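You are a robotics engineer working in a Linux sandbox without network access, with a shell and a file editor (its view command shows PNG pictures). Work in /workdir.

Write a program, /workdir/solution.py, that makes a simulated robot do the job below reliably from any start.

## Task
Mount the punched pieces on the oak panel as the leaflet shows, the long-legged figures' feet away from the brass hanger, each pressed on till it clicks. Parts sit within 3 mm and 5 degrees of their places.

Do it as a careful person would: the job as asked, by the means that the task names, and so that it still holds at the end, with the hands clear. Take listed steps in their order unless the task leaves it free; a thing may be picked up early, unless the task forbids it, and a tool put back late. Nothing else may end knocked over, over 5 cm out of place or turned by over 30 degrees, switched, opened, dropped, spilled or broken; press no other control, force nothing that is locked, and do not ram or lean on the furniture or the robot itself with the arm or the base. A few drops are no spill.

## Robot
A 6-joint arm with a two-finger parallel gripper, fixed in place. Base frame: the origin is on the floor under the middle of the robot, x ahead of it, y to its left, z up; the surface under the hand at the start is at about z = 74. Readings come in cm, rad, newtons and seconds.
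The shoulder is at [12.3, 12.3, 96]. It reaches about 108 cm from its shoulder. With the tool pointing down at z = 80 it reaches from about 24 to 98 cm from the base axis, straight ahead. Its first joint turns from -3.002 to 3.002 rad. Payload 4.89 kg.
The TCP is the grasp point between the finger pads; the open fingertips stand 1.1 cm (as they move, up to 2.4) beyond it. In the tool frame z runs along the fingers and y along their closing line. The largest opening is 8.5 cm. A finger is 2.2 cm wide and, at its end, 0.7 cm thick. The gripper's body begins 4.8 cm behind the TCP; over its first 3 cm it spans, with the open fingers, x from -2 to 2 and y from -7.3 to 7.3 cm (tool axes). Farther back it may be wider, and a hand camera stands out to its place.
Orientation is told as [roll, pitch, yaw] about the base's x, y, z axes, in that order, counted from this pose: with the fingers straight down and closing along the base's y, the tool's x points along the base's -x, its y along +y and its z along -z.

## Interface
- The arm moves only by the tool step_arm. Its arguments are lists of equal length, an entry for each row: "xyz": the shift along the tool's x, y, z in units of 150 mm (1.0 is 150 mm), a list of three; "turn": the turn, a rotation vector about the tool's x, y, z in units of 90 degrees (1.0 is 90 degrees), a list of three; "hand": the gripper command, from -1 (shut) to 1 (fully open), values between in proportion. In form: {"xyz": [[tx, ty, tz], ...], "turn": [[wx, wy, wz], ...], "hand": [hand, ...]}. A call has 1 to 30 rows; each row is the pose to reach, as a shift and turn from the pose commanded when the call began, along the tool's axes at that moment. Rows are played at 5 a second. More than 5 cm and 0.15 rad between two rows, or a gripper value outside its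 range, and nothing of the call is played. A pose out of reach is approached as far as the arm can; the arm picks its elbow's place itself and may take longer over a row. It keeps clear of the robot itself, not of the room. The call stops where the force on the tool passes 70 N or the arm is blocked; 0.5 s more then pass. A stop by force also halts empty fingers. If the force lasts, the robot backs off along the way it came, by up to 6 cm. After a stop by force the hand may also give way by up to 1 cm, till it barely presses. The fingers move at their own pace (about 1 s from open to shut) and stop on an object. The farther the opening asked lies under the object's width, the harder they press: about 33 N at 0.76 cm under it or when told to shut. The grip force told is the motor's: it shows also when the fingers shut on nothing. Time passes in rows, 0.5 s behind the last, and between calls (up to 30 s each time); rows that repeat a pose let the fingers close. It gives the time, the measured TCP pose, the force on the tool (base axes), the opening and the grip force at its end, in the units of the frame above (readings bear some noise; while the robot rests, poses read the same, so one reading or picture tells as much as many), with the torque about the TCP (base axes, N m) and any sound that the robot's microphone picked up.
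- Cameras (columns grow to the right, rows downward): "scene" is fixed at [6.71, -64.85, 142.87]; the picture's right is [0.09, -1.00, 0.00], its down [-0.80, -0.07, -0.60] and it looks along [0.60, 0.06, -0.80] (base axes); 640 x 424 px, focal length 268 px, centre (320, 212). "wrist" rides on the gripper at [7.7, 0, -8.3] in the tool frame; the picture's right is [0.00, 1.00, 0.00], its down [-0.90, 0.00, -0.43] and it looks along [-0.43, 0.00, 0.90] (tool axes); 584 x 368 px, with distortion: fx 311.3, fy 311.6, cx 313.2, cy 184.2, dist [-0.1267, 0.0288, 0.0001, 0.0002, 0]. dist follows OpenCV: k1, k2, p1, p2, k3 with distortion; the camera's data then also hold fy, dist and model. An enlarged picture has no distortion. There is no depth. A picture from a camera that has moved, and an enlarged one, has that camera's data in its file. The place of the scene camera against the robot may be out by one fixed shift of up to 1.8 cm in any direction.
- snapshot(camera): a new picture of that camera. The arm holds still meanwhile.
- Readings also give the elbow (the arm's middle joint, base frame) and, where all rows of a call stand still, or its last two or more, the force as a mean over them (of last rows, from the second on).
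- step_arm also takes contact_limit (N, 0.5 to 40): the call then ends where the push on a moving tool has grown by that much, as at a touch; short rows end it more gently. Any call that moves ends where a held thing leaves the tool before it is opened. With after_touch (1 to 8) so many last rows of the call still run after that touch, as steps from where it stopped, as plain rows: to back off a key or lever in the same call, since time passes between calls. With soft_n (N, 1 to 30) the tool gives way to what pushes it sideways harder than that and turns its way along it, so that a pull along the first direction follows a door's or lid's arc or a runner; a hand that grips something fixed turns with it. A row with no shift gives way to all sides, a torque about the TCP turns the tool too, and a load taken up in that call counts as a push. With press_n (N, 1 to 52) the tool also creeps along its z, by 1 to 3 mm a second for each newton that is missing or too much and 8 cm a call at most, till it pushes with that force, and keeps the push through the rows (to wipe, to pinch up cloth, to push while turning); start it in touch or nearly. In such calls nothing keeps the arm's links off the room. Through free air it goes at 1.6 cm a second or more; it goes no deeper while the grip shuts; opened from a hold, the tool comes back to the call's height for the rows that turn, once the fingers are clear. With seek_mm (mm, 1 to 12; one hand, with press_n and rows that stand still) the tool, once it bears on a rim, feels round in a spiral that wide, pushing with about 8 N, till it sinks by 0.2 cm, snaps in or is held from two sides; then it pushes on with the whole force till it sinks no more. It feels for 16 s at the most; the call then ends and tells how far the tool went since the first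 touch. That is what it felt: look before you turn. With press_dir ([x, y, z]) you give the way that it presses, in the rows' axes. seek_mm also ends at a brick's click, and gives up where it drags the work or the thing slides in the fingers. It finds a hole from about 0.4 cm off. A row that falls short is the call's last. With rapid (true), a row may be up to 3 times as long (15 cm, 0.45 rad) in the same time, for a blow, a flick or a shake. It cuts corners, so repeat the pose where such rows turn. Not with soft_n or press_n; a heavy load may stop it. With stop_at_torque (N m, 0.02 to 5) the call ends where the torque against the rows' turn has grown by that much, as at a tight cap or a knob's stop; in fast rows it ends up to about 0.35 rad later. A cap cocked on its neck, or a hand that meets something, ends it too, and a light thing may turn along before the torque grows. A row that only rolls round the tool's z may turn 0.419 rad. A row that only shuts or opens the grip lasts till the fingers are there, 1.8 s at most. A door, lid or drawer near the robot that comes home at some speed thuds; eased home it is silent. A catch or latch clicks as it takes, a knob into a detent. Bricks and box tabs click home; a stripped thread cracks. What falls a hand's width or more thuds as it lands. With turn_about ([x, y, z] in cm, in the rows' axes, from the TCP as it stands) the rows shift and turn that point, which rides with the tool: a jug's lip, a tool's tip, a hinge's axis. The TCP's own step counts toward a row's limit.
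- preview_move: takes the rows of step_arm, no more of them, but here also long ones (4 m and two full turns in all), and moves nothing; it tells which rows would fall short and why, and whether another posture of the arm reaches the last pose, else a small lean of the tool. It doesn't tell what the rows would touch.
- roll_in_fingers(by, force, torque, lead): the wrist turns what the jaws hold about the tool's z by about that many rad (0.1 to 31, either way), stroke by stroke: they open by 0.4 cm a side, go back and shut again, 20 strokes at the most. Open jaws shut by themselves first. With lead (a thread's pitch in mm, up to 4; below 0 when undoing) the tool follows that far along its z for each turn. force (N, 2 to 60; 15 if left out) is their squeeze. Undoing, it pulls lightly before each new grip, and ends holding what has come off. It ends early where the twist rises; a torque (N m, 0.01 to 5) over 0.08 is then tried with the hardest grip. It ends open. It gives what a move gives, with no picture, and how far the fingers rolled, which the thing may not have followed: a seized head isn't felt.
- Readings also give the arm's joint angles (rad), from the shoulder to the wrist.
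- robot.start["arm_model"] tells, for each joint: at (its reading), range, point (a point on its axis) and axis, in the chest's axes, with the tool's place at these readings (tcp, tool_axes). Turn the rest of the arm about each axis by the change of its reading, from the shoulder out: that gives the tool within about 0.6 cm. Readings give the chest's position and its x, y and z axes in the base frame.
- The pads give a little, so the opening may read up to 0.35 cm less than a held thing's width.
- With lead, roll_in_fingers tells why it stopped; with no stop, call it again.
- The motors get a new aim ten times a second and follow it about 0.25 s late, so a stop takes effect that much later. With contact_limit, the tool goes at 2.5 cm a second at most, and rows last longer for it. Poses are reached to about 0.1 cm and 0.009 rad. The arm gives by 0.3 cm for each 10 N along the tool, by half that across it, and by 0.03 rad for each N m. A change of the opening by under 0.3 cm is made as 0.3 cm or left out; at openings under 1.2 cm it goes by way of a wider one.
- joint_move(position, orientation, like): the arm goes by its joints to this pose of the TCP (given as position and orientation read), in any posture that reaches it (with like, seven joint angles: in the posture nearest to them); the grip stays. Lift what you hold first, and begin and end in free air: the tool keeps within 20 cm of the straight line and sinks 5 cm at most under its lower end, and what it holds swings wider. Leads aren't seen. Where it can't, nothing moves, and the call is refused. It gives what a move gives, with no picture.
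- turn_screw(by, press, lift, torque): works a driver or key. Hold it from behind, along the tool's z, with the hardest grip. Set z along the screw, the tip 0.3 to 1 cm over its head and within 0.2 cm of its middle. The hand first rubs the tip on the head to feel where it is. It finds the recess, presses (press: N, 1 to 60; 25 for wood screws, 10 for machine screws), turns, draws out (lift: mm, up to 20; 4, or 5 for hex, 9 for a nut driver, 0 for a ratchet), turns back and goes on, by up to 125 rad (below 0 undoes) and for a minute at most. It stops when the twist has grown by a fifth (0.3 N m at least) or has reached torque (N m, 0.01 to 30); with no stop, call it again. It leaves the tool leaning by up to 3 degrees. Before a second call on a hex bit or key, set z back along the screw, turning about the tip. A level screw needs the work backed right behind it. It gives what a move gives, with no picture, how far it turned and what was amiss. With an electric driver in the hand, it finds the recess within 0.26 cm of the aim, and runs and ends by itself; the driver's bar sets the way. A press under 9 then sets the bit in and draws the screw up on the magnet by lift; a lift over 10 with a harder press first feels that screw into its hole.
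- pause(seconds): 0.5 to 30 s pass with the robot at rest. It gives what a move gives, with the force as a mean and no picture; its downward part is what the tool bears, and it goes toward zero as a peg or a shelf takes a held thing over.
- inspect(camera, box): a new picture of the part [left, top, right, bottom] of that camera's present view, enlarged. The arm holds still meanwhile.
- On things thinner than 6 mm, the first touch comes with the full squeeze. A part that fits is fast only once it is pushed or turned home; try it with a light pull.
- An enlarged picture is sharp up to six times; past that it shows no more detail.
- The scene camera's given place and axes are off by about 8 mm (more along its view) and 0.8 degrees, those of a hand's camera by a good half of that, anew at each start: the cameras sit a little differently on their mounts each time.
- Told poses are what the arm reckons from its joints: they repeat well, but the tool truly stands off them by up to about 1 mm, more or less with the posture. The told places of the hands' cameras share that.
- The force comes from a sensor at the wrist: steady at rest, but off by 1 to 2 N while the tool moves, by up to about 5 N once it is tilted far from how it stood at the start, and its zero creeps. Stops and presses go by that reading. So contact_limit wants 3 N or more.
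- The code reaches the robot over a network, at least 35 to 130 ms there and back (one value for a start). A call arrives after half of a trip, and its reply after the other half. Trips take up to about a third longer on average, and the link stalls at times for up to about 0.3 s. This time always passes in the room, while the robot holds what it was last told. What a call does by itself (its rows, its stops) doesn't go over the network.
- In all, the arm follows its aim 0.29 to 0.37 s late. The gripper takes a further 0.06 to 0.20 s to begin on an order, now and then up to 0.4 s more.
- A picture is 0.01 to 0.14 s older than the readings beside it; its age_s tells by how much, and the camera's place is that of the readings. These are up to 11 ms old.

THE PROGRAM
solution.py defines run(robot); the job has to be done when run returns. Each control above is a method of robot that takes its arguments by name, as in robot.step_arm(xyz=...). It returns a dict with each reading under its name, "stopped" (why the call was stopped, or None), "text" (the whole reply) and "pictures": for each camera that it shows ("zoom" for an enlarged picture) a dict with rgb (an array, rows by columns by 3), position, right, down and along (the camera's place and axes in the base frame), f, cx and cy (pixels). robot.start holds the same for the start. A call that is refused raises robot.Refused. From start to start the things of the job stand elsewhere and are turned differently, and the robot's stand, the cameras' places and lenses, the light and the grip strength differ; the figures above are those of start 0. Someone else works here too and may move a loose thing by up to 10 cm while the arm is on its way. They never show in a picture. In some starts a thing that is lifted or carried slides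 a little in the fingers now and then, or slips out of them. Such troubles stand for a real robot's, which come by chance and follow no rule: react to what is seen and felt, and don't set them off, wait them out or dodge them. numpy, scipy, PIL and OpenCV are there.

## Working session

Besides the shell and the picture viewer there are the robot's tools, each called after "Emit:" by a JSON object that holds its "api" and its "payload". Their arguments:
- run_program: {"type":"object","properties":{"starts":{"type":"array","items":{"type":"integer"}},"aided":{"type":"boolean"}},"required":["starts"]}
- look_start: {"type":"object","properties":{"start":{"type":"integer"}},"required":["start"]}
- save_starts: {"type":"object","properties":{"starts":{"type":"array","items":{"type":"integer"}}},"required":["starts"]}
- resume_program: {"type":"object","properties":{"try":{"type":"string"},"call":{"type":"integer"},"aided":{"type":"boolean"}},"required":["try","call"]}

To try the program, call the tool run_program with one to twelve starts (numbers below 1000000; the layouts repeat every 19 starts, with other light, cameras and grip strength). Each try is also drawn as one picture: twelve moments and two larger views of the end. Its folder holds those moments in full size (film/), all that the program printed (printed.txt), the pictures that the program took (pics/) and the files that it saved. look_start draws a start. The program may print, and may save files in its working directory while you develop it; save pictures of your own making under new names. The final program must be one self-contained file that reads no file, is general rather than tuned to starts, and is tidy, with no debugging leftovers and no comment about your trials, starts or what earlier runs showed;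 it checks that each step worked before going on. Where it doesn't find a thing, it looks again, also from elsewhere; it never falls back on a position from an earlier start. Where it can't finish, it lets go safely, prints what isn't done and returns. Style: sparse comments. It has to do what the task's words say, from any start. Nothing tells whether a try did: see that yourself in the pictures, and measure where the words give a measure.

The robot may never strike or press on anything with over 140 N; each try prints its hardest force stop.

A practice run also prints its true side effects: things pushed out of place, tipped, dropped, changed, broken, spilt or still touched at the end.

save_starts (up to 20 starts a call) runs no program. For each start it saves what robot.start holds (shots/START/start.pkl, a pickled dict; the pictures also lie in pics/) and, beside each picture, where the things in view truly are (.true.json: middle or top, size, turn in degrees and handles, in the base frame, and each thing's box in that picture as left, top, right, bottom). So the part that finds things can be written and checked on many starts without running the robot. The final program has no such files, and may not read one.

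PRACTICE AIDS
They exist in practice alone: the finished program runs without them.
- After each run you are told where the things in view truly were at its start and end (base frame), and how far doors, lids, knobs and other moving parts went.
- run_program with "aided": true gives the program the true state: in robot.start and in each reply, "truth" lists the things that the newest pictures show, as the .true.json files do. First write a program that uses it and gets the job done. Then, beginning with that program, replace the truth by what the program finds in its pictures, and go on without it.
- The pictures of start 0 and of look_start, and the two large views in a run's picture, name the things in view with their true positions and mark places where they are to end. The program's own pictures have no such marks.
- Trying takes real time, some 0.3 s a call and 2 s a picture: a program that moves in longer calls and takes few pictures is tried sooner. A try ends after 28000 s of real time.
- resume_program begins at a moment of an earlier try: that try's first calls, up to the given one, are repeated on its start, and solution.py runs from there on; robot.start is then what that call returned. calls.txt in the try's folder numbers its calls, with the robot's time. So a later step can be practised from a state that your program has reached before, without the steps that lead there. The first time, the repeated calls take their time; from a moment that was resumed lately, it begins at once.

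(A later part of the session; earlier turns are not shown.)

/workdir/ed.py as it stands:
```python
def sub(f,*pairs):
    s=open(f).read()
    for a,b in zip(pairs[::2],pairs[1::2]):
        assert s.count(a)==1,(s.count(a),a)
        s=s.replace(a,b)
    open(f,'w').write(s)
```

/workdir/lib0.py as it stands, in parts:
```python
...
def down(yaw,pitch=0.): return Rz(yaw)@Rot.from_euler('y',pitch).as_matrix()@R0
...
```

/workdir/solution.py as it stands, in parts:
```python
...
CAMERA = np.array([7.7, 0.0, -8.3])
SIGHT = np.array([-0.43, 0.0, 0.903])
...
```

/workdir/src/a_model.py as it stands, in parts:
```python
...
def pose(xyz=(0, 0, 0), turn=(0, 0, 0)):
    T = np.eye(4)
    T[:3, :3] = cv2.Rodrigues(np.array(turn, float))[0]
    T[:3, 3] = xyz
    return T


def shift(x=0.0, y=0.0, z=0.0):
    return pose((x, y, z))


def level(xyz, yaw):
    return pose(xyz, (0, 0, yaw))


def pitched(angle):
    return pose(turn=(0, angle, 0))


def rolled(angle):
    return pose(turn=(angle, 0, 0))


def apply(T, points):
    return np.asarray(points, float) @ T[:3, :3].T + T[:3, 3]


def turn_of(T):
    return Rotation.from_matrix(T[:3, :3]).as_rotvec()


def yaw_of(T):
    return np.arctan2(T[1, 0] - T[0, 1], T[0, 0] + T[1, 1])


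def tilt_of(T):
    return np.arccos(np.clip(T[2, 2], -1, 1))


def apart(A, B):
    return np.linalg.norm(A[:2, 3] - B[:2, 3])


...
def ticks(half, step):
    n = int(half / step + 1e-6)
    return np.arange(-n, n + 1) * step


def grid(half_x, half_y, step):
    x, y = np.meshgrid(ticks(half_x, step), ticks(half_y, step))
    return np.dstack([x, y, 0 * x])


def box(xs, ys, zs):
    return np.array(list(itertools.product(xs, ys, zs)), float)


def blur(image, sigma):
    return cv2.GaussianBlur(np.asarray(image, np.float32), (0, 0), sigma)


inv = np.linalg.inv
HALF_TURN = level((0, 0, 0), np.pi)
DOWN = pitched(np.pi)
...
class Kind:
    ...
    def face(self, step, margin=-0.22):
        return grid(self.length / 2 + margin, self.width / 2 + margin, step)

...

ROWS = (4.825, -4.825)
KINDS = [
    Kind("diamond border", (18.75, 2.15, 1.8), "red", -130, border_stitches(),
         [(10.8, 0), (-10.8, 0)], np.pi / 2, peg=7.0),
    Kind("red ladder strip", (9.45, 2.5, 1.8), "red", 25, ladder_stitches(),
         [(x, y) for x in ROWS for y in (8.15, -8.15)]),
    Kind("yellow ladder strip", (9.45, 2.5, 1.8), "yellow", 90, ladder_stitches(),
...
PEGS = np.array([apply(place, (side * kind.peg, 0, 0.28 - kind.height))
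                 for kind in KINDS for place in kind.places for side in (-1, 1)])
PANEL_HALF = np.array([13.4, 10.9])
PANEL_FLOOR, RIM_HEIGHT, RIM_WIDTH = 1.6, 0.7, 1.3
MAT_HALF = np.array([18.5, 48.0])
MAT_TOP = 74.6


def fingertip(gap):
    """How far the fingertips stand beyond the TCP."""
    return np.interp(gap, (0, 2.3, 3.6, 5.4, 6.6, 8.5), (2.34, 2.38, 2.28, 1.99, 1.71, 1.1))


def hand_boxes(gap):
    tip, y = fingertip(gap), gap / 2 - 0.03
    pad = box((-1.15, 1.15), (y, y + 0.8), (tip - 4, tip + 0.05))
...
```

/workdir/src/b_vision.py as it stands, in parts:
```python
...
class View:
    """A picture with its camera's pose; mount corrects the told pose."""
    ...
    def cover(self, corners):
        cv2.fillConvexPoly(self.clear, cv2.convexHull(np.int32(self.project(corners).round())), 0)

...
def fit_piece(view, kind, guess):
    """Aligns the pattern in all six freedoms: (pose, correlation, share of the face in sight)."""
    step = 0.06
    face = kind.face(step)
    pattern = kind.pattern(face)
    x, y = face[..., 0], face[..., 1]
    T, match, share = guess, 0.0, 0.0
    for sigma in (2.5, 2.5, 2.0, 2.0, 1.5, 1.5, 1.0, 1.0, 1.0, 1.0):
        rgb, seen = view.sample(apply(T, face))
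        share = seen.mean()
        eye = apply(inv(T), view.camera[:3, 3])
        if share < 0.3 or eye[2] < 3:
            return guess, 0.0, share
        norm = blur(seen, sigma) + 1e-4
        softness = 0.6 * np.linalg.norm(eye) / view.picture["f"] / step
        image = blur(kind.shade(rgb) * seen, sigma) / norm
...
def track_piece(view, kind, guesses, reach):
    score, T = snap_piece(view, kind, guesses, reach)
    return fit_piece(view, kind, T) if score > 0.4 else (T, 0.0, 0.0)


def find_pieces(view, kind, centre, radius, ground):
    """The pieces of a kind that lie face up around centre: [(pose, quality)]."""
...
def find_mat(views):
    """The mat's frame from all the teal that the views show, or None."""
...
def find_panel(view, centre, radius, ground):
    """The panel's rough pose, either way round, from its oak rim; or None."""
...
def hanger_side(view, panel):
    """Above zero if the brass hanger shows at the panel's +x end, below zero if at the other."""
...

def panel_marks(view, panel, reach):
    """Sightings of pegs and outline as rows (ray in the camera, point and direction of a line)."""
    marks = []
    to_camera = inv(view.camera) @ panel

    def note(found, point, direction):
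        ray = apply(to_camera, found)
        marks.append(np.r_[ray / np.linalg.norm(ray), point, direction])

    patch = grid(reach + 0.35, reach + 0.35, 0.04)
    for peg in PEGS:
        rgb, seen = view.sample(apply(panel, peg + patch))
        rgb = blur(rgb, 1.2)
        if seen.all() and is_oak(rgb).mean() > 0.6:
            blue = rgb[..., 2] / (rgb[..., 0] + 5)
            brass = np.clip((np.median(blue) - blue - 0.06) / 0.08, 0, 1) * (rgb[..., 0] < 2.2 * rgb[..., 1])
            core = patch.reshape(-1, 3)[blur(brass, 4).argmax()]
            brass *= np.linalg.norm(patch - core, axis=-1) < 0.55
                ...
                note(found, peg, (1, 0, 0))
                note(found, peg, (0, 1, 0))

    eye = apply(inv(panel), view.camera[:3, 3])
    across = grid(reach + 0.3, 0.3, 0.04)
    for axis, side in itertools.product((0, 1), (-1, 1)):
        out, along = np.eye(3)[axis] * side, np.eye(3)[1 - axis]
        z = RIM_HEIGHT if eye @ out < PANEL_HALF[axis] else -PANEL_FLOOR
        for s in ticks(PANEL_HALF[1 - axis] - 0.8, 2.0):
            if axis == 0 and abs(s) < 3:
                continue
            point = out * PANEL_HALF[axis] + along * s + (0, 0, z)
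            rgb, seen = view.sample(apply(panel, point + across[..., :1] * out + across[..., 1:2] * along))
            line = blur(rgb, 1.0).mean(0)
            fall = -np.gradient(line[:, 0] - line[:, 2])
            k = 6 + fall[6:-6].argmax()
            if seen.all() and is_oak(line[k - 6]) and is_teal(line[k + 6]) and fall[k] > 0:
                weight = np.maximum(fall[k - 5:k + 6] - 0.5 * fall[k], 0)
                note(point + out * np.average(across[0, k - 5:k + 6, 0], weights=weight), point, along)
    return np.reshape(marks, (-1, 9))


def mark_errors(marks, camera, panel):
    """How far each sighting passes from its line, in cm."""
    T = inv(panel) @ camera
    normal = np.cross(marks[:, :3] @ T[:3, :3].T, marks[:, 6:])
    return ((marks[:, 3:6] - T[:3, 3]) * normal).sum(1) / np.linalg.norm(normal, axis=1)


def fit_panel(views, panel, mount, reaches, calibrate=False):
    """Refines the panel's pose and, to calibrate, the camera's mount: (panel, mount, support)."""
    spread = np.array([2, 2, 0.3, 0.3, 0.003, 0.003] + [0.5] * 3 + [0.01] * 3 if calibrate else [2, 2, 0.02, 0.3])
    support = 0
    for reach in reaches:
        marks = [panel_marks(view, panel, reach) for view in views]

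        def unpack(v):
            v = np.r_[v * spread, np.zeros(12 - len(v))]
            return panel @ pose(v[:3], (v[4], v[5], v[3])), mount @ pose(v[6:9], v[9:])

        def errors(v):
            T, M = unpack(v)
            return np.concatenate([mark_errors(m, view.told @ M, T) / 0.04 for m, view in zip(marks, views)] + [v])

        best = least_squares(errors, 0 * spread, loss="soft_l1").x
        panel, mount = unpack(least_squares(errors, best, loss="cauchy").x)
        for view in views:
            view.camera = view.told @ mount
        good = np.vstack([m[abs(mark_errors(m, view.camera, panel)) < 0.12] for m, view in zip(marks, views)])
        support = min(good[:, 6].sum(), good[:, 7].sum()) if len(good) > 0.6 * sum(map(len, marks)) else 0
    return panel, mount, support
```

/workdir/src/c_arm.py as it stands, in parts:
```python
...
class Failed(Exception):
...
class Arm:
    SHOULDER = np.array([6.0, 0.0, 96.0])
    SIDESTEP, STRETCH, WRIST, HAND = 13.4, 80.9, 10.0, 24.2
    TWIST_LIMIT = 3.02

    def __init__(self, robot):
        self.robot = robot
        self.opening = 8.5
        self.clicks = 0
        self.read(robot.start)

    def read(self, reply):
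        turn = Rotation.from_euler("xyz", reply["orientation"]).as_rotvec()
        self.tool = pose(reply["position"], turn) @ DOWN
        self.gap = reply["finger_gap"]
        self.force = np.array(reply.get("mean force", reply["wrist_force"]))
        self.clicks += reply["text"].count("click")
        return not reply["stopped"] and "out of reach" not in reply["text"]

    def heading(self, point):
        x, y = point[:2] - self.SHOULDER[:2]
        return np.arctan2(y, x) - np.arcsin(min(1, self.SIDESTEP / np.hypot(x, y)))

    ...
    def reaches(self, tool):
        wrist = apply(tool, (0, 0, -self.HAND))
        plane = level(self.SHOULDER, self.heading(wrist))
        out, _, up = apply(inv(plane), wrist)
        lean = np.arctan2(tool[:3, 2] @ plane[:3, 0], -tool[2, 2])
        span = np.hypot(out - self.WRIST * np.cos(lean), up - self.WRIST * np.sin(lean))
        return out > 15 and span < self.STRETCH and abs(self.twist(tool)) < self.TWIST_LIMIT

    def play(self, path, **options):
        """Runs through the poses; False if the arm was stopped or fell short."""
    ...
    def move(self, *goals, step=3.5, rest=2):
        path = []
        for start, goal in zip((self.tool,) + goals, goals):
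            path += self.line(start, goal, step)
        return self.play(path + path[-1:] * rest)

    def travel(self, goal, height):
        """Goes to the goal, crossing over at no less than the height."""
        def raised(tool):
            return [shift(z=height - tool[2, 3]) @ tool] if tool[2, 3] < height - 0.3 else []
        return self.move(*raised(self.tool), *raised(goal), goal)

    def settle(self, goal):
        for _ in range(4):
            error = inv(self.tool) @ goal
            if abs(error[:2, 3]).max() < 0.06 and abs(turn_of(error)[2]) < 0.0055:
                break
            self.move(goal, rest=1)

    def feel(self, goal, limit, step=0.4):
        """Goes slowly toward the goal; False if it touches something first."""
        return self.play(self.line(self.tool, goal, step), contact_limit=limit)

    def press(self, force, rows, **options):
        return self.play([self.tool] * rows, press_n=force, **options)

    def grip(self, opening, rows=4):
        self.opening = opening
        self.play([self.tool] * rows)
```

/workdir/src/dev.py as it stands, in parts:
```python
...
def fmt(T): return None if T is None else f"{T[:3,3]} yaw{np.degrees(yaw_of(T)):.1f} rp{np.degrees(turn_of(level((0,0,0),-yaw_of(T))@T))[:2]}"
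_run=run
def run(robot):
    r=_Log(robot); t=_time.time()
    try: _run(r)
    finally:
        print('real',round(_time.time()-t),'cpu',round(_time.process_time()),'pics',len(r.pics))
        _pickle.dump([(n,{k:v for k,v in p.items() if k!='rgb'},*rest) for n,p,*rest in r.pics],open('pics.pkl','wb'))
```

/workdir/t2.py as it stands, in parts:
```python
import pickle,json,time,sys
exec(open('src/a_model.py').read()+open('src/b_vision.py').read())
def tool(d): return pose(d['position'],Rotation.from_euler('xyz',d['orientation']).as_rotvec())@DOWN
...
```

View /workdir/pics/v.png

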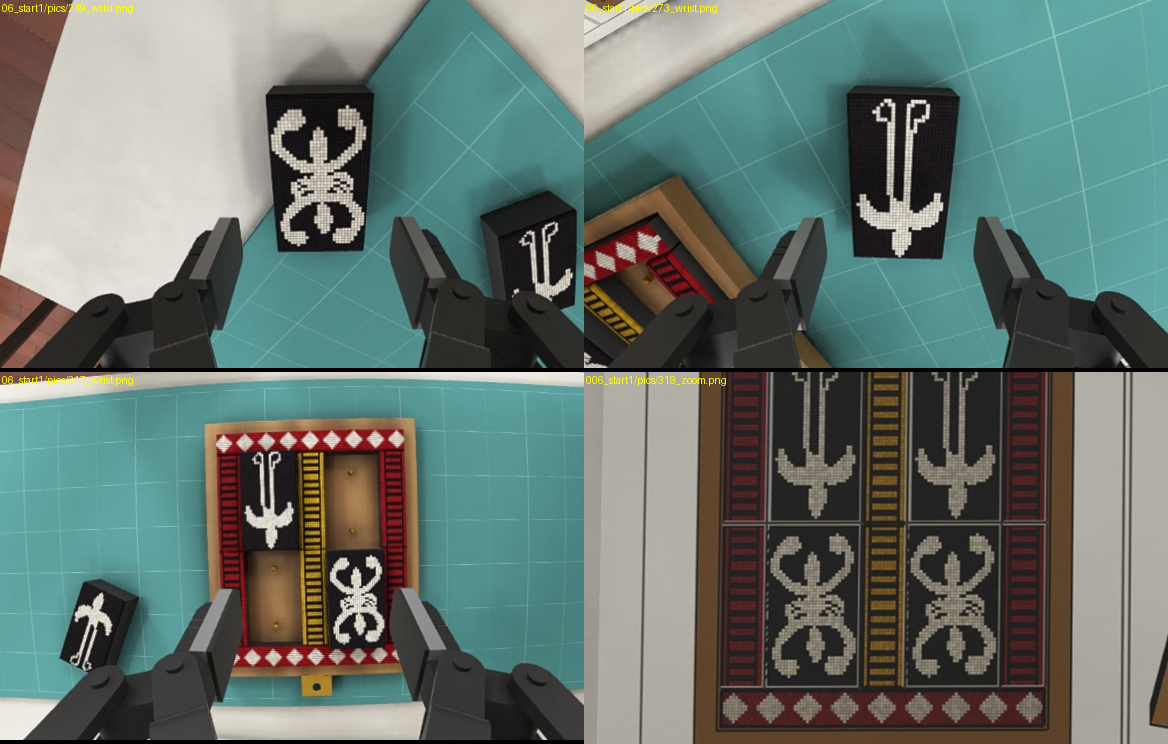

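```bash
cd /workdir; python3 - <<'E'
from ed import sub
sub('src/b_vision.py',
'(2.5, 2.5, 2.0, 2.0, 1.5, 1.5, 1.0, 1.0, 1.0, 1.0)','(2.5, 2.5, 2.0, 2.0) + (1.5,) * 6',
'def panel_marks(view, panel, reach):\n    """Sightings of pegs and outline as rows (ray in the camera, point and direction of a line)."""',
'def panel_marks(view, panel, mounted, reach):\n    """Sightings of mounted pieces, pegs and outline: rows of (ray, point and direction of a line)."""',
'''    patch = grid(reach + 0.35,''','''    clear = view.clear.copy()
    for kind, place in sorted(mounted, key=lambda piece: -piece[0].height):
        T, match, share = track_piece(view, kind, [panel @ place], (reach, reach))
        if match > 0.85 and share > 0.45:
            for point in ((-2, 0, 0), (2, 0, 0)):
                for direction in ((1, 0, 0), (0, 1, 0)):
                    note(apply(inv(panel) @ T, point), apply(place, point), direction)
        view.cover(apply(panel @ place, kind.corners()))

    patch = grid(reach + 0.35,''',
'''    return np.reshape(marks, (-1, 9))''','''    view.clear = clear
    return np.reshape(marks, (-1, 9))''',
'def fit_panel(views, panel, mount, reaches, calibrate=False):','def fit_panel(views, panel, mounted, mount, reaches, calibrate=False):',
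'panel_marks(view, panel, reach) for','panel_marks(view, panel, mounted, reach) for',
'ticks(PANEL_HALF[1 - axis] - 0.8, 2.0)','ticks(PANEL_HALF[1 - axis] - 0.8, 1.25)',
'''        good = np.vstack([m[abs(mark_errors(m, view.camera, panel)) < 0.12] for m, view in zip(marks, views)])
        support = min(good[:, 6].sum(), good[:, 7].sum()) if len(good) > 0.6 * sum(map(len, marks)) else 0
''','''        good = [m[abs(mark_errors(m, view.camera, panel)) < 0.15] for m, view in zip(marks, views)]
        support = min(g[:, 6:8].sum(0).min() * (len(g) > 0.6 * len(m)) for g, m in zip(good, marks))
''')
sub('src/c_arm.py','reply["text"].count("click")','any(sound in reply["text"] for sound in ("snap", "click"))','80.9','81.0',
'''    def press(self, force, rows, **options):
        return self.play([self.tool] * rows, press_n=force, **options)
''','''    def press(self, force, rows, **options):
        return self.play([self.tool] * rows, press_n=force, press_dir=(-self.tool[2, :3]).tolist(), **options)

    def ease(self):
        """Takes back the push that the arm's give has stored."""
        if self.force[2] > 4:
            self.move(shift(z=self.GIVE * self.force[2]) @ self.tool, rest=0)
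''','    TWIST_LIMIT = 3.02\n','    TWIST_LIMIT = 3.02\n    GIVE = 0.028\n')
sub('src/a_model.py','''def fingertip(gap):''','''CAMERA, SIGHT = np.array([7.7, 0.0, -8.3]), np.array([-0.43, 0.0, 0.903])


def fingertip(gap):''',
'''for side in (-1, 1)]


''' ,'''for side in (-1, 1)]


def hand_outline(gap):
    """Outermost points of the fingers, the gripper's body, the camera and the wrist."""
    tip, y = fingertip(gap), gap / 2
    return np.vstack([box((-1.1, 0, 1.1), (-y - 0.7, y + 0.7), (tip,)),
                      box((-0.7, 0.7), (-y - 1.4, y + 1.4), (tip - 1,)),
                      box((-1, 1), (-y - 3.8, y + 3.8), (tip - 3.6,)),
                      box((-2, 2), (-7, 7), (-5,)), box((-4, 4), (-4, 4), (-8,)),
                      box((6.5, 10), (-2.5, 2.5), (-7,)), box((-7, 7), (-7, 7), (-22,))])


''',
'''def blur(image''','''def clearance(points, T, corners):
    """How far each point lies outside the box with these corners in frame T."""
    q = apply(inv(T), points)
    return np.maximum(corners.min(0) - q, q - corners.max(0)).max(-1)


def blur(image''')
E
cat > src/d_job.py <<'E'
# ---------------------------------------------------------------- the job

HOVER = 4.2


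class Job:
    def __init__(self, robot):
        self.robot = robot
        self.arm = Arm(robot)
        self.mount = np.eye(4)
        self.ground = MAT_TOP
        self.mat = self.panel = None
        self.loose = []
        self.mounted = []
        self.held = None

    # -------- looking

    def look(self):
        view = View(self.robot.snapshot(camera="wrist")["pictures"]["wrist"], self.mount)
        for corners in hand_boxes(self.arm.gap):
            view.cover(apply(self.arm.tool, corners))
        return view

    def look_at(self, spot, distance, twist=0.0, lean=0.25):
        point = np.r_[spot[:2], self.ground + 2]
        back = DOWN @ shift(*-(CAMERA + SIGHT * distance))
        for pitch in np.arange(lean, -0.7, -0.05):
            tool = level(point, self.arm.heading(point)) @ pitched(pitch) @ level((0, 0, 0), twist) @ back
            if self.arm.reaches(tool) and self.intrusion(tool, 8.5) == 0:
                if not self.held:
                    self.arm.opening = 8.5
                self.arm.travel(tool, self.ground + 12)
                break
        return self.look()

    def find_workplace(self):
        """Finds the mat and the panel roughly, by the fixed camera or else by the hand's."""
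        def views():
            yield View(self.robot.start["pictures"]["scene"])
            for angle in (-0.4, -1.0, 0.2, 0.8, -1.5):
                self.arm.travel(level((0, 0, 115), angle) @ shift(50) @ DOWN, 115)
                yield View(self.robot.snapshot(camera="scene")["pictures"]["scene"])
                yield self.look()

        seen = []
        for view in views():
            seen.append(view)
            self.mat = find_mat(seen)
            if self.mat is not None:
                self.panel = find_panel(view, self.mat[:2, 3], 30, self.ground)
                if self.panel is not None:
                    return
        raise Failed("the mat with the oak panel was not found")

    def locate_panel(self):
        """Finds the panel anew from above, with its hanger."""
        near = level(self.panel[:3, 3], self.arm.heading(self.panel[:3, 3]))
        for x, y, twist in ((0, 0, 0), (6, 0, 0), (0, 10, 0.8), (0, -10, -0.8), (-8, 0, 0), (0, 22, 0), (0, -22, 0)):
            view = self.look_at(apply(near, (x + 6 * bool(self.held), y, 0)), 33, twist, 0.4)
            if self.held:
                view.cover(apply(self.arm.tool @ self.held[1], self.held[0].corners(0.2)))
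            rough = find_panel(view, apply(near, (x, y, 0)), 16, self.ground)
            if rough is None:
                continue
            panel, _, support = fit_panel([view], rough, [], self.mount, (1.5, 0.8, 0.4))
            side = hanger_side(view, panel)
            print("locate", fmt(rough), fmt(panel), support, side)  #D
            if support >= 6 and abs(side) > 0.25:
                self.panel = panel if side > 0 else panel @ HALF_TURN
                return view
        raise Failed("the oak panel with its hanger was not found")

    def calibrate(self):
        """Measures the camera's mount and the panel together, from several sides."""
        for _ in range(3):
            views = [self.locate_panel()]
            views += [self.look_at(self.panel[:2, 3], 21, twist, lean)
                      for twist, lean in ((1.6, 0), (0, -0.1), (-1.6, 0))]
            panel, mount, support = fit_panel(views, self.panel, [], self.mount, (1.5, 0.8, 0.35), calibrate=True)
            print("calibrate", fmt(panel), fmt(mount), support)  #D
            if support >= 12:
                self.panel, self.mount, self.ground = panel, mount, panel[2, 3] - PANEL_FLOOR
                return views[0]
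        raise Failed("the panel could not be measured")

    def note_pieces(self, view, kinds, centre, radius):
        def same(kind, A, B):
            return clearance(A[:3, 3], B, box(*np.outer((kind.length, kind.width, 2), (-0.7, 0.7)))) < 0

        for kind in kinds:
            for T, quality in find_pieces(view, kind, centre, radius, self.ground):
                if any(k is kind and same(kind, T, self.panel @ place) for k, place in self.mounted):
                    continue
                twins = [p for p in self.loose if p.kind is kind and same(kind, T, p.pose)]
                if not twins:
                    self.loose.append(Piece(kind, T, quality))
                elif quality > twins[0].quality:
                    twins[0].pose, twins[0].quality = T, quality

    def survey(self, first):
        """Looks over the whole mat for the pieces and for the mat's own edges."""
        views = [first]
        self.note_pieces(first, KINDS, self.panel[:2, 3], 24)
        for y in (-20, -38, 20, 38):
            spot = apply(self.mat, (-1, y, 0))
            views.append(self.look_at(spot, 35))
            self.note_pieces(views[-1], KINDS, spot, 25)
        mat = find_mat(views)
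        print("mat", fmt(self.mat), fmt(mat))  #D
        if mat is not None and apart(mat, self.mat) < 8:
            self.mat = mat
        for p in self.loose: print("loose", p.kind.name, fmt(p.pose), round(p.quality, 2))  #D

    def search(self, kind, near):
        """A loose piece of this kind; looks around near, and then all over the mat, if none is known."""
        spots = [(apply(self.mat, (x, y, 0)), twist)
                 for x, twist in ((0, 0.0), (13, 0.0), (-13, 0.7)) for y in ticks(44, 22)]
        spots.sort(key=lambda spot: np.linalg.norm(spot[0][:2] - near[:2]))
        for spot, twist in spots:
            if any(p.kind is kind for p in self.loose):
                break
            self.note_pieces(self.look_at(spot, 29, twist), [kind], spot, 24)
        known = [p for p in self.loose if p.kind is kind]
        if not known:
            raise Failed(f"no {kind.name} was found lying face up")
        return max(known, key=lambda p: p.quality + self.over_panel(p.pose))

    def look_again(self, kind, spot):
        self.note_pieces(self.look_at(spot, 29), [kind], spot, 22)
        for p in self.loose: print("again", p.kind.name, fmt(p.pose), round(p.quality, 2)) if p.kind is kind else 0  #D

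    # -------- planning

    def over_panel(self, T):
        return bool((abs(apply(inv(self.panel), T[:3, 3])[:2]) < PANEL_HALF + 2).all())

    def vacant(self, kind):
        return [place for place in kind.places if not any(place is taken for _, taken in self.mounted)]

    def obstacles(self):
        x, y = PANEL_HALF
        boxes = [box((-x, x), (-y, y), (-9, RIM_HEIGHT)), box((x, x + 2.3), (-1.6, 1.6), (-9, 0))]
        return ([(self.panel, corners) for corners in boxes]
                + [(self.panel @ place, kind.corners()) for kind, place in self.mounted]
                + [(p.pose, p.kind.corners()) for p in self.loose])

    def intrusion(self, tool, gap):
        """How far the hand reaches into the room behind the mat where the leaflet leans."""
        x, y, z = apply(inv(self.mat) @ tool, hand_outline(gap)).T
        return max(0.0, np.minimum(x - MAT_HALF[0] - 2 - 0.5 * np.minimum(z, 27), np.minimum(36 - abs(y), 29 - z)).max())

    def seats(self, kind, in_hand):
        """The vacant places that the arm can serve with this hold: [(place, the piece's pose on the panel)]."""
        def fits(target):
            tool = self.panel @ target @ inv(in_hand)
            return (self.arm.reaches(shift(z=HOVER) @ tool) and self.intrusion(tool, kind.width) == 0
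                    and abs(self.arm.twist(tool)) < self.arm.TWIST_LIMIT - 0.03)

        return [(place, target) for place in self.vacant(kind)
                for target in ([place] if kind.directed else [place, place @ HALF_TURN]) if fits(target)]

    def plan_grasp(self, kind, T):
        """The best (tool pose in the piece's frame, opening); it leans only where it has to."""
        arm = self.arm
        near = [(frame, corners) for frame, corners in self.obstacles() if apart(frame, T) < 32]
        # A border is held off its middle, so that the camera sees one of its ends.
        usual = 1.8 if kind.length > 15 else 0.0
        offsets = (1.8, 2.8, 3.8) if usual else (0, -1, 1, -2, 2, -3, 3)
        upright = [(0.0, 0.0, skew) for skew in (0, -0.07, 0.07, -0.14, 0.14)]
        leaning = [(pitch, roll, 0.0) for pitch in ticks(0.8, 0.1) for roll in ticks(0.45, 0.075)]
        best = (np.inf, None, None)
        for leans in (upright, leaning):
            for (pitch, roll, skew), flip, offset in itertools.product(leans, (0, np.pi), offsets):
                opening = kind.width + 0.8 + 2.5 * abs(skew) + 1.5 * abs(roll)
                dip = 1.1 * abs(np.sin(pitch)) + (opening / 2 + 0.7) * abs(np.sin(roll))
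                depth = min(kind.grip_depth + dip, kind.height - 0.25 - dip)
                hold = (level((0, 0, -depth), flip) @ level((-offset, 0, 0), skew) @ rolled(roll) @ pitched(pitch)
                        @ DOWN @ shift(z=-fingertip(kind.width)))
                tool = T @ hold
                cost = 4 * abs(pitch) + 12 * abs(roll) + 8 * abs(skew) + 0.25 * (offset - usual) ** 2
                if cost > best[0] or depth < 0.3 or not all(
                        arm.reaches(P) for P in (shift(z=6) @ tool, tool, tool @ shift(z=-7))):
                    continue
                points = apply(tool, hand_outline(opening))
                cost += sum(8 * max(0, 0.2 - clearance(points, *thing).min()) for thing in near)
                cost += 3 * self.intrusion(tool, opening) + 0.3 * abs(arm.twist(tool))
                if cost < best[0] and (pitch or roll or not self.seats(kind, inv(hold @ level((0, 0, 0), skew)))):
                    cost += 3
                if cost < best[0]:
                    best = (cost, hold, opening)
                    _why = (round(cost, 2), pitch, roll, skew, flip, offset, round(depth, 2), round(self.intrusion(tool, opening), 1))  #D
            if best[0] < 4:
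                break
        if best[1] is None:
            raise Failed(f"a {kind.name} lies out of reach")
        print("plan", *_why)  #D
        return best[1:]

    def free_spot(self, kind, in_hand):
        """A pose on the mat with room around it, where the held piece can be laid down."""
        arm, things = self.arm, self.obstacles()
        footprint = kind.face(0.5, 0.4).reshape(-1, 3) * (1, 1, 0) - (0, 0, kind.height)
        best = (np.inf, None)
        for x, y, yaw in itertools.product(ticks(14, 2), ticks(42, 2), np.arange(8) * np.pi / 4):
            T = self.mat @ level((x, y, self.ground - MAT_TOP + kind.height), yaw)
            tool = T @ inv(in_hand)
            cost = 0.03 * apart(tool, arm.tool) + 0.3 * abs(arm.twist(tool) - arm.twist(arm.tool))
            cost += kind.directed * 2 * abs(abs(arm.twist(T @ DOWN)) - 1.2)
            if cost > best[0] or (abs(apply(inv(self.mat) @ T, kind.corners(0.5))[:, :2]) > MAT_HALF).any():
                continue
            if not all(arm.reaches(shift(z=9) @ P) and self.intrusion(P, 8.5) == 0 for P in (tool, T @ DOWN)):
                continue
            points = apply(T, footprint)
            room = min(clearance(points, frame, corners * (1, 1, 0) + box((0,) * 2, (0,) * 2, (-20, 20))).min()
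                       for frame, corners in things)
            cost += 3 * max(0, 3 - room)
            if room > 0.3 and cost < best[0]:
                best = (cost, T)
        if best[1] is None:
            raise Failed(f"there is no room on the mat for a {kind.name}")
        return best[1]

    # -------- handling

    def holding(self):
        return self.held is not None and self.arm.gap > self.held[0].width - 0.5

    def let_go(self):
        arm = self.arm
        arm.ease()
        arm.grip(arm.gap + 0.8, 2)
        arm.move(arm.tool @ shift(z=-2), shift(z=5) @ arm.tool @ shift(z=-2))
        self.held = None

    def pick(self, piece):
        """Takes up a loose piece; False if it is not there any more or does not stay in the fingers."""
        arm, kind, T = self.arm, piece.kind, piece.pose
        self.loose.remove(piece)
        hold, arm.opening = self.plan_grasp(kind, T)
        planned, height = T, 7.0
        arm.travel(T @ hold @ shift(z=-height), self.ground + 10)
        for _ in range(6):
            view = self.look()
            seen, match, share = track_piece(view, kind, [T @ level((0, 0, 0), a) for a in ticks(0.1, 0.05)],
                                             (kind.length / 3, 1.2))
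            print("see", fmt(seen), round(match, 3), round(share, 2))  #D
            if match < 0.8 or share < 0.6:
                return False
            T = seen
            if apart(T, planned) > 0.7 or not arm.reaches(T @ hold):
                hold, arm.opening = self.plan_grasp(kind, T)
                planned, height = T, 7.0
            elif height < 7:
                break
            else:
                height = 3.2
            arm.move(T @ hold @ shift(z=-height))
        else:
            return False
        if not arm.feel(T @ hold, 5) and (inv(arm.tool) @ T @ hold)[2, 3] > 0.4:
            arm.move(arm.tool @ shift(z=-4))
            return False
        arm.grip(kind.width - 1, 3)
        self.held = (kind, inv(arm.tool) @ T)
        if not self.holding() or arm.gap > kind.width + 0.7:
            arm.gap = max(arm.gap, kind.width)
            self.let_go()
            return False
        return True

    def measure_hold(self, view):
        """Sees how the piece sits in the fingers now."""
        kind, in_hand = self.held
        tool = self.arm.tool
        slope = np.arctan2(-in_hand[0, 2], -in_hand[2, 2])
        way = np.eye(4) if in_hand[0, 0] < 0 else HALF_TURN
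        pinch = apply(inv(in_hand), (0, 0, fingertip(kind.width)))
        guesses = [tool @ in_hand] + [
            tool @ shift(z=fingertip(kind.width)) @ pitched(slope + a) @ DOWN @ way @ shift(-pinch[0], 0, z - pinch[2])
            for a in ticks(0.42, 0.06) for z in ticks(0.9, 0.3)]
        T, match, share = track_piece(view, kind, guesses, (0.8 if kind.length > 15 else 2.2, 0.2))
        print("held", fmt(DOWN @ inv(tool) @ T), "was", fmt(DOWN @ in_hand), round(match, 3), round(share, 2))  #D
        if match < 0.72:
            return False
        self.held = (kind, inv(tool) @ T)
        view.cover(apply(T, kind.corners(0.1)))
        return True

    def carry(self, T):
        """Brings the held piece to the height of passage over pose T."""
        kind, in_hand = self.held
        tool = shift(z=self.panel[2, 3] + kind.height + HOVER - T[2, 3]) @ T @ inv(in_hand)
        return self.arm.travel(tool, tool[2, 3]) and self.holding()

    def lay_down(self):
        """Lays the held piece on a free part of the mat, to take it afresh from there."""
        arm, kind = self.arm, self.held[0]
        T = self.free_spot(*self.held)
        print("lay", fmt(T))  #D
        if not self.carry(T):
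            return
        self.measure_hold(self.look())
        tool = T @ inv(self.held[1])
        if arm.feel(shift(z=0.8) @ tool, 4):
            arm.feel(shift(z=-1) @ tool, 4, 0.15)
        if self.holding():
            self.let_go()
            self.loose.append(Piece(kind, T, 2.0))

    def press_home(self, forces):
        arm = self.arm
        for force in forces:
            if not arm.clicks:
                arm.press(force, 8)
        return arm.clicks > 0

    def insert(self):
        """Sets the held piece on its pegs and presses it on; gives its seat, or None if it is not on."""
        arm, kind = self.arm, self.held[0]
        chosen, misses = None, 0
        for _ in range(6):
            seats = self.seats(*self.held)
            if not seats:
                return None
            if chosen is None or not any(np.allclose(chosen[1], target) for _, target in seats):
                chosen = min(seats, key=lambda seat: 0.02 * apart(self.panel @ seat[1], arm.tool) + abs(
                    arm.twist(self.panel @ seat[1] @ inv(self.held[1])) - arm.twist(arm.tool)))
            target = chosen[1]
            if not self.carry(self.panel @ target):
                return None
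            view = self.look()
            if not self.measure_hold(view) or not self.hold_is_fit():
                return None
            panel, _, support = fit_panel([view], self.panel, self.mounted, self.mount, (0.6, 0.35))
            print("panel", fmt(inv(self.panel) @ panel), support)  #D
            if support < 4 or apart(panel, self.panel) > 0.6:
                self.locate_panel()
                continue
            self.panel = panel
            seat = panel @ target @ inv(self.held[1])
            if apart(seat, arm.tool) > 0.1 or np.linalg.norm(turn_of(inv(seat) @ arm.tool)) > 0.015:
                arm.move(shift(z=HOVER - 0.3) @ seat, rest=1)
            arm.clicks = 0
            if arm.feel(shift(z=1.0) @ seat, 4):
                arm.settle(shift(z=1.0) @ seat)
                print("near", fmt(inv(panel @ target) @ arm.tool @ self.held[1]))  #D
                arm.feel(shift(z=-0.2) @ seat, 4, 0.12)
            if not self.holding():
                return None
            print("touch", fmt(inv(panel @ target) @ arm.tool @ self.held[1]))  #D
            if misses and 0.38 < arm.tool[2, 3] - seat[2, 3] < 0.9:
                arm.press(12, 4, seek_mm=4)
            if arm.clicks or arm.tool[2, 3] - seat[2, 3] <= 0.38:
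                self.press_home((22, 28))
                self.let_go()
                return chosen
            arm.move(shift(z=HOVER) @ seat)
            misses += 1
            if misses == 3:
                break
        return None

    def hold_is_fit(self):
        """Whether the fingers sit so that the piece can go onto its pegs between its neighbours."""
        kind, in_hand = self.held
        tips = apply(inv(in_hand), box((-1.1, 1.1), (0,), (fingertip(kind.width),)))
        return (tilt_of(DOWN @ in_hand) < 0.25 and abs(tips[:, 0].mean()) < kind.peg + 0.3
                and 0.3 < -tips[:, 2].min() < kind.grip_depth + 0.45)

    def seated(self, kind, target):
        """The piece's pose against its place, as seen now; None if it does not lie there."""
        T, match, _ = track_piece(self.look(), kind, [self.panel @ target], (0.6, 0.4))
        error = inv(self.panel @ target) @ T
        print("seated", fmt(error), round(match, 3), self.arm.clicks)  #D
        return error if match > 0.8 and np.hypot(*error[:2, 3]) < 0.3 and abs(yaw_of(error)) < 0.07 else None

    def finish(self, kind, place, target):
        """Checks the piece on its place and, if it has not clicked, presses on it with the fingertips."""
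        arm = self.arm
        error = self.seated(kind, target)
        if error is None and arm.clicks:
            self.locate_panel()
            error = self.seated(kind, target)
        if error is not None and not arm.clicks:
            arm.opening = 0.0
            for x in (0, -kind.peg, kind.peg):
                tool = self.panel @ target @ shift(x, 0, fingertip(0)) @ DOWN
                tool = min((tool, tool @ HALF_TURN), key=lambda P: abs(arm.twist(P) - 0.3 * arm.twist(arm.tool)))
                arm.travel(shift(z=3) @ tool, tool[2, 3] + 3)
                arm.feel(shift(z=-0.2) @ tool, 4, 0.3)
                self.press_home((32,))
                arm.move(shift(z=7) @ tool)
                if arm.clicks:
                    break
            arm.grip(kind.width + 1)
            error = self.seated(kind, target)
        if error is not None and (arm.clicks or error[2, 3] < 0.08):
            self.mounted.append((kind, place))
            return True
        return False

    def mount_one(self, kind):
        arm = self.arm
        for _ in range(12):
            print("=====", kind.name, len(self.mounted))  #D
            piece = self.search(kind, arm.tool[:3, 3])
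            if not self.pick(piece):
                self.look_again(kind, piece.pose[:3, 3])
                continue
            seat = self.insert() if tilt_of(DOWN @ self.held[1]) < 0.05 else None
            if seat and self.finish(kind, *seat):
                return
            if self.holding():
                self.lay_down()
                if not self.held:
                    continue
            if self.holding():
                raise Failed(f"a {kind.name} could not be carried on")
            self.held = None
            self.look_again(kind, arm.tool[:3, 3])
        raise Failed(f"a {kind.name} did not go on in several tries")

    def work(self):
        self.find_workplace()
        self.survey(self.calibrate())
        for kind in KINDS:
            while self.vacant(kind):
                self.mount_one(kind)

    def withdraw(self):
        arm = self.arm
        if self.holding():
            arm.feel(shift(z=self.ground - arm.tool[2, 3]) @ arm.tool, 4)
            self.let_go()
        arm.move(shift(z=max(0, self.ground + 20 - arm.tool[2, 3])) @ arm.tool)


def run(robot):
    job = Job(robot)
    try:
        job.work()
    except (Failed, robot.Refused) as trouble:
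        print(f"Stopped: {trouble}.")
    job.withdraw()
    missing = [f"{len(job.vacant(kind))} x {kind.name}" for kind in KINDS if job.vacant(kind)]
    print(f"Not mounted: {', '.join(missing)}." if missing else "All twelve pieces are mounted.")
E
python3 - <<'E'
from ed import sub
sub('/workdir/src/a_model.py','''ROWS = (4.825''','''class Piece:
    """A loose piece, as last seen."""

    def __init__(self, kind, T, quality):
        self.kind, self.pose, self.quality = kind, T, quality


ROWS = (4.825''')
sub('/workdir/src/dev.py','''    try: _run(r)
    finally:
''','''    import io,contextlib
    buf=io.StringIO()
    try:
        with contextlib.redirect_stdout(buf): _run(r)
    finally:
        txt=buf.getvalue(); open('log.txt','w').write(txt)
        print(*[l for l in txt.split('\\n') if l.startswith(('Stopped','Not mounted','All twelve'))],'tries',txt.count('====='),'snaps',txt.count('heard: snap'),'lay',txt.count('\\nlay'))
''')
E
cat > build.sh <<'E'
cd /workdir
if [ "$1" = final ]; then cat src/a_model.py src/b_vision.py src/c_arm.py src/d_job.py | grep -v '#D$' > solution.py
else cat src/a_model.py src/b_vision.py src/c_arm.py src/d_job.py $1 src/dev.py > solution.py; fi
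python3 -c "import runpy;runpy.run_path('solution.py')"
E
sh build.sh
```

```text
(no output)
```

Emit:
{"api": "run_program", "payload": {"starts": [12,8,5], "aided": true}}

```text
start 12: the program ran to its end; ended at 396 s after 238 calls; force stops 0; side effects: none; picture: runs/007_start12/film.png
truly, at the start (base frame, cm): oak panel middle [62.4, -21.8, 75.7], turned -50.0 degrees; diamond border middle [76.4, 5.6, 75.5], turned -135.0 degrees; diamond border middle [27.7, -39.5, 75.5], turned -126.0 degrees; red ladder strip middle [74.8, 11.3, 75.5], turned 146.0 degrees; red ladder strip middle [107.6, -8.3, 75.5], turned 103.0 degrees; red ladder strip middle [67.4, -41.0, 75.5], turned 162.0 degrees; red ladder strip middle [45.0, -36.8, 75.5], turned 164.0 degrees; yellow ladder strip middle [94.5, 3.9, 75.5], turned -29.0 degrees; yellow ladder strip middle [53.0, -62.8, 75.5], turned -126.0 degrees; horned figure block middle [81.4, -3.6, 76.3], turned -133.0 degrees; horned figure block middle [52.4, -51.7, 76.3], turned 45.0 degrees; long-legged figure block middle [93.9, -15.6, 76.1], turned -18.0 degrees; long-legged figure block middle [30.7, -55.4, 76.1], turned -151.0 degrees; teal project board middle [64.4, -24.8, 74.3], turned -135.0 degrees; panel leaflet middle [83.1, -51.4, 87.3], turned -134.0 degrees
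truly, at the end (base frame, cm): oak panel middle [62.4, -21.8, 75.7], turned -50.0 degrees; diamond border middle [69.8, -15.5, 77.1], turned 130.0 degrees; diamond border middle [53.3, -29.5, 77.1], turned -50.0 degrees; red ladder strip middle [71.5, 1.8, 75.5], turned 135.0 degrees; red ladder strip middle [107.6, -8.3, 75.5], turned 103.0 degrees; red ladder strip middle [67.4, -41.0, 75.5], turned 162.0 degrees; red ladder strip middle [45.0, -36.8, 75.5], turned 164.0 degrees; yellow ladder strip middle [94.5, 3.9, 75.5], turned -29.0 degrees; yellow ladder strip middle [53.0, -62.8, 75.5], turned -126.0 degrees; horned figure block middle [81.4, -3.6, 76.3], turned -133.0 degrees; horned figure block middle [52.4, -51.7, 76.3], turned 45.0 degrees; long-legged figure block middle [93.9, -15.6, 76.1], turned -18.0 degrees; long-legged figure block middle [30.7, -55.4, 76.1], turned -151.0 degrees; teal project board middle [64.4, -24.8, 74.3], turned -135.0 degrees
Stopped: a red ladder strip did not go on in several tries. Not mounted: 4 x red ladder strip, 2 x yellow ladder strip, 2 x horned figure block, 2 x long-legged figure block. tries 17 snaps 2 lay 12
real 544 cpu 30 pics 72

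start 8: the program ran to its end; ended at 346 s after 218 calls; force stops 0; side effects: none; picture: runs/007_start8/film.png
truly, at the start (base frame, cm): oak panel middle [64.9, -34.1, 75.7], turned -135.0 degrees; diamond border middle [86.9, 3.6, 75.5], turned 103.0 degrees; diamond border middle [38.3, -37.9, 75.5], turned -109.0 degrees; red ladder strip middle [67.1, -9.7, 75.5], turned 130.0 degrees; red ladder strip middle [102.6, -19.4, 75.5], turned 167.0 degrees; red ladder strip middle [47.1, -50.6, 75.5], turned 123.0 degrees; red ladder strip middle [58.4, -53.1, 75.5], turned -135.0 degrees; yellow ladder strip middle [99.6, -6.1, 75.5], turned 128.0 degrees; yellow ladder strip middle [41.1, -64.2, 75.5], turned 124.0 degrees; horned figure block middle [78.7, -9.1, 76.3], turned -45.0 degrees; horned figure block middle [51.6, -59.8, 76.3], turned 45.0 degrees; long-legged figure block middle [86.4, -29.3, 76.1], turned -14.0 degrees; long-legged figure block middle [29.0, -52.2, 76.1], turned -129.0 degrees
truly, at the end (base frame, cm): oak panel middle [64.9, -34.1, 75.7], turned -135.0 degrees; diamond border middle [56.5, -25.6, 77.1], turned 45.0 degrees; diamond border middle [71.7, -41.0, 77.1], turned -135.0 degrees; red ladder strip middle [66.5, -24.1, 77.1], turned 44.0 degrees; red ladder strip middle [103.4, -19.5, 75.5], turned 168.0 degrees; red ladder strip middle [49.0, -42.1, 75.9], turned -134.0 degrees; red ladder strip middle [54.9, -50.1, 75.9], turned -135.0 degrees; yellow ladder strip middle [99.6, -6.1, 75.5], turned 128.0 degrees; yellow ladder strip middle [41.1, -64.2, 75.5], turned 124.0 degrees; horned figure block middle [78.7, -9.1, 76.3], turned -45.0 degrees; horned figure block middle [51.6,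 -59.8, 76.3], turned 45.0 degrees; long-legged figure block middle [86.4, -29.3, 76.1], turned -14.0 degrees; long-legged figure block middle [29.0, -52.2, 76.1], turned -129.0 degrees; teal project board middle [63.8, -33.0, 74.3], turned -135.0 degrees
Stopped: a red ladder strip did not go on in several tries. Not mounted: 3 x red ladder strip, 2 x yellow ladder strip, 2 x horned figure block, 2 x long-legged figure block. tries 15 snaps 3 lay 8
real 460 cpu 26 pics 64

start 5: the program ran to its end; ended at 450 s after 245 calls; force stops 0; side effects: none; picture: runs/007_start5/film.png
truly, at the start (base frame, cm): oak panel middle [52.3, -32.2, 75.7], turned -135.0 degrees; diamond border middle [63.0, -0.6, 75.5], turned -135.0 degrees; diamond border middle [23.1, -37.3, 75.5], turned 30.0 degrees; red ladder strip middle [39.2, -15.6, 75.3], turned 136.0 degrees; red ladder strip middle [93.6, -11.6, 75.5], turned 133.0 degrees; red ladder strip middle [31.3, -45.7, 75.5], turned -34.0 degrees; red ladder strip middle [44.9, -49.8, 75.5], turned 105.0 degrees; yellow ladder strip middle [75.8, -5.3, 75.5], turned -139.0 degrees; yellow ladder strip middle [31.3, -71.9, 75.5], turned 3.0 degrees; horned figure block middle [67.1, -10.9, 76.3], turned 128.0 degrees; horned figure block middle [39.3, -58.0, 76.3], turned 45.0 degrees; long-legged figure block middle [81.9, -17.4, 76.1], turned 126.0 degrees; long-legged figure block middle [16.0, -53.4, 76.1], turned 120.0 degrees; teal project board middle [51.1, -31.1, 74.3], turned -135.0 degrees
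truly, at the end (base frame, cm): oak panel middle [52.3, -32.3, 75.7], turned -135.0 degrees; diamond border middle [43.8, -23.9, 77.1], turned -135.0 degrees; diamond border middle [59.2, -39.0, 77.1], turned 45.0 degrees; red ladder strip middle [42.3, -33.9, 77.1], turned 45.0 degrees; red ladder strip middle [60.6, -29.0, 77.1], turned 45.0 degrees; red ladder strip middle [53.8, -22.2, 77.1], turned 45.0 degrees; red ladder strip middle [49.2, -40.6, 77.1], turned 46.0 degrees; yellow ladder strip middle [54.9, -34.8, 77.1], turned -134.0 degrees; yellow ladder strip middle [48.0, -28.0, 77.1], turned 45.0 degrees; horned figure block middle [57.8, -31.9, 77.9], turned -135.0 degrees; horned figure block middle [52.0, -37.7, 77.9], turned -135.0 degrees; long-legged figure block middle [45.2, -31.0, 77.7], turned -135.0 degrees; long-legged figure block middle [50.9, -25.1, 77.7], turned -135.0 degrees; teal project board middle [51.1, -31.1, 74.3], turned -135.0 degrees; panel leaflet middle [78.0, -48.2, 87.3], turned -137.0 degrees
All twelve pieces are mounted. tries 13 snaps 12 lay 1
real 614 cpu 26 pics 67
```

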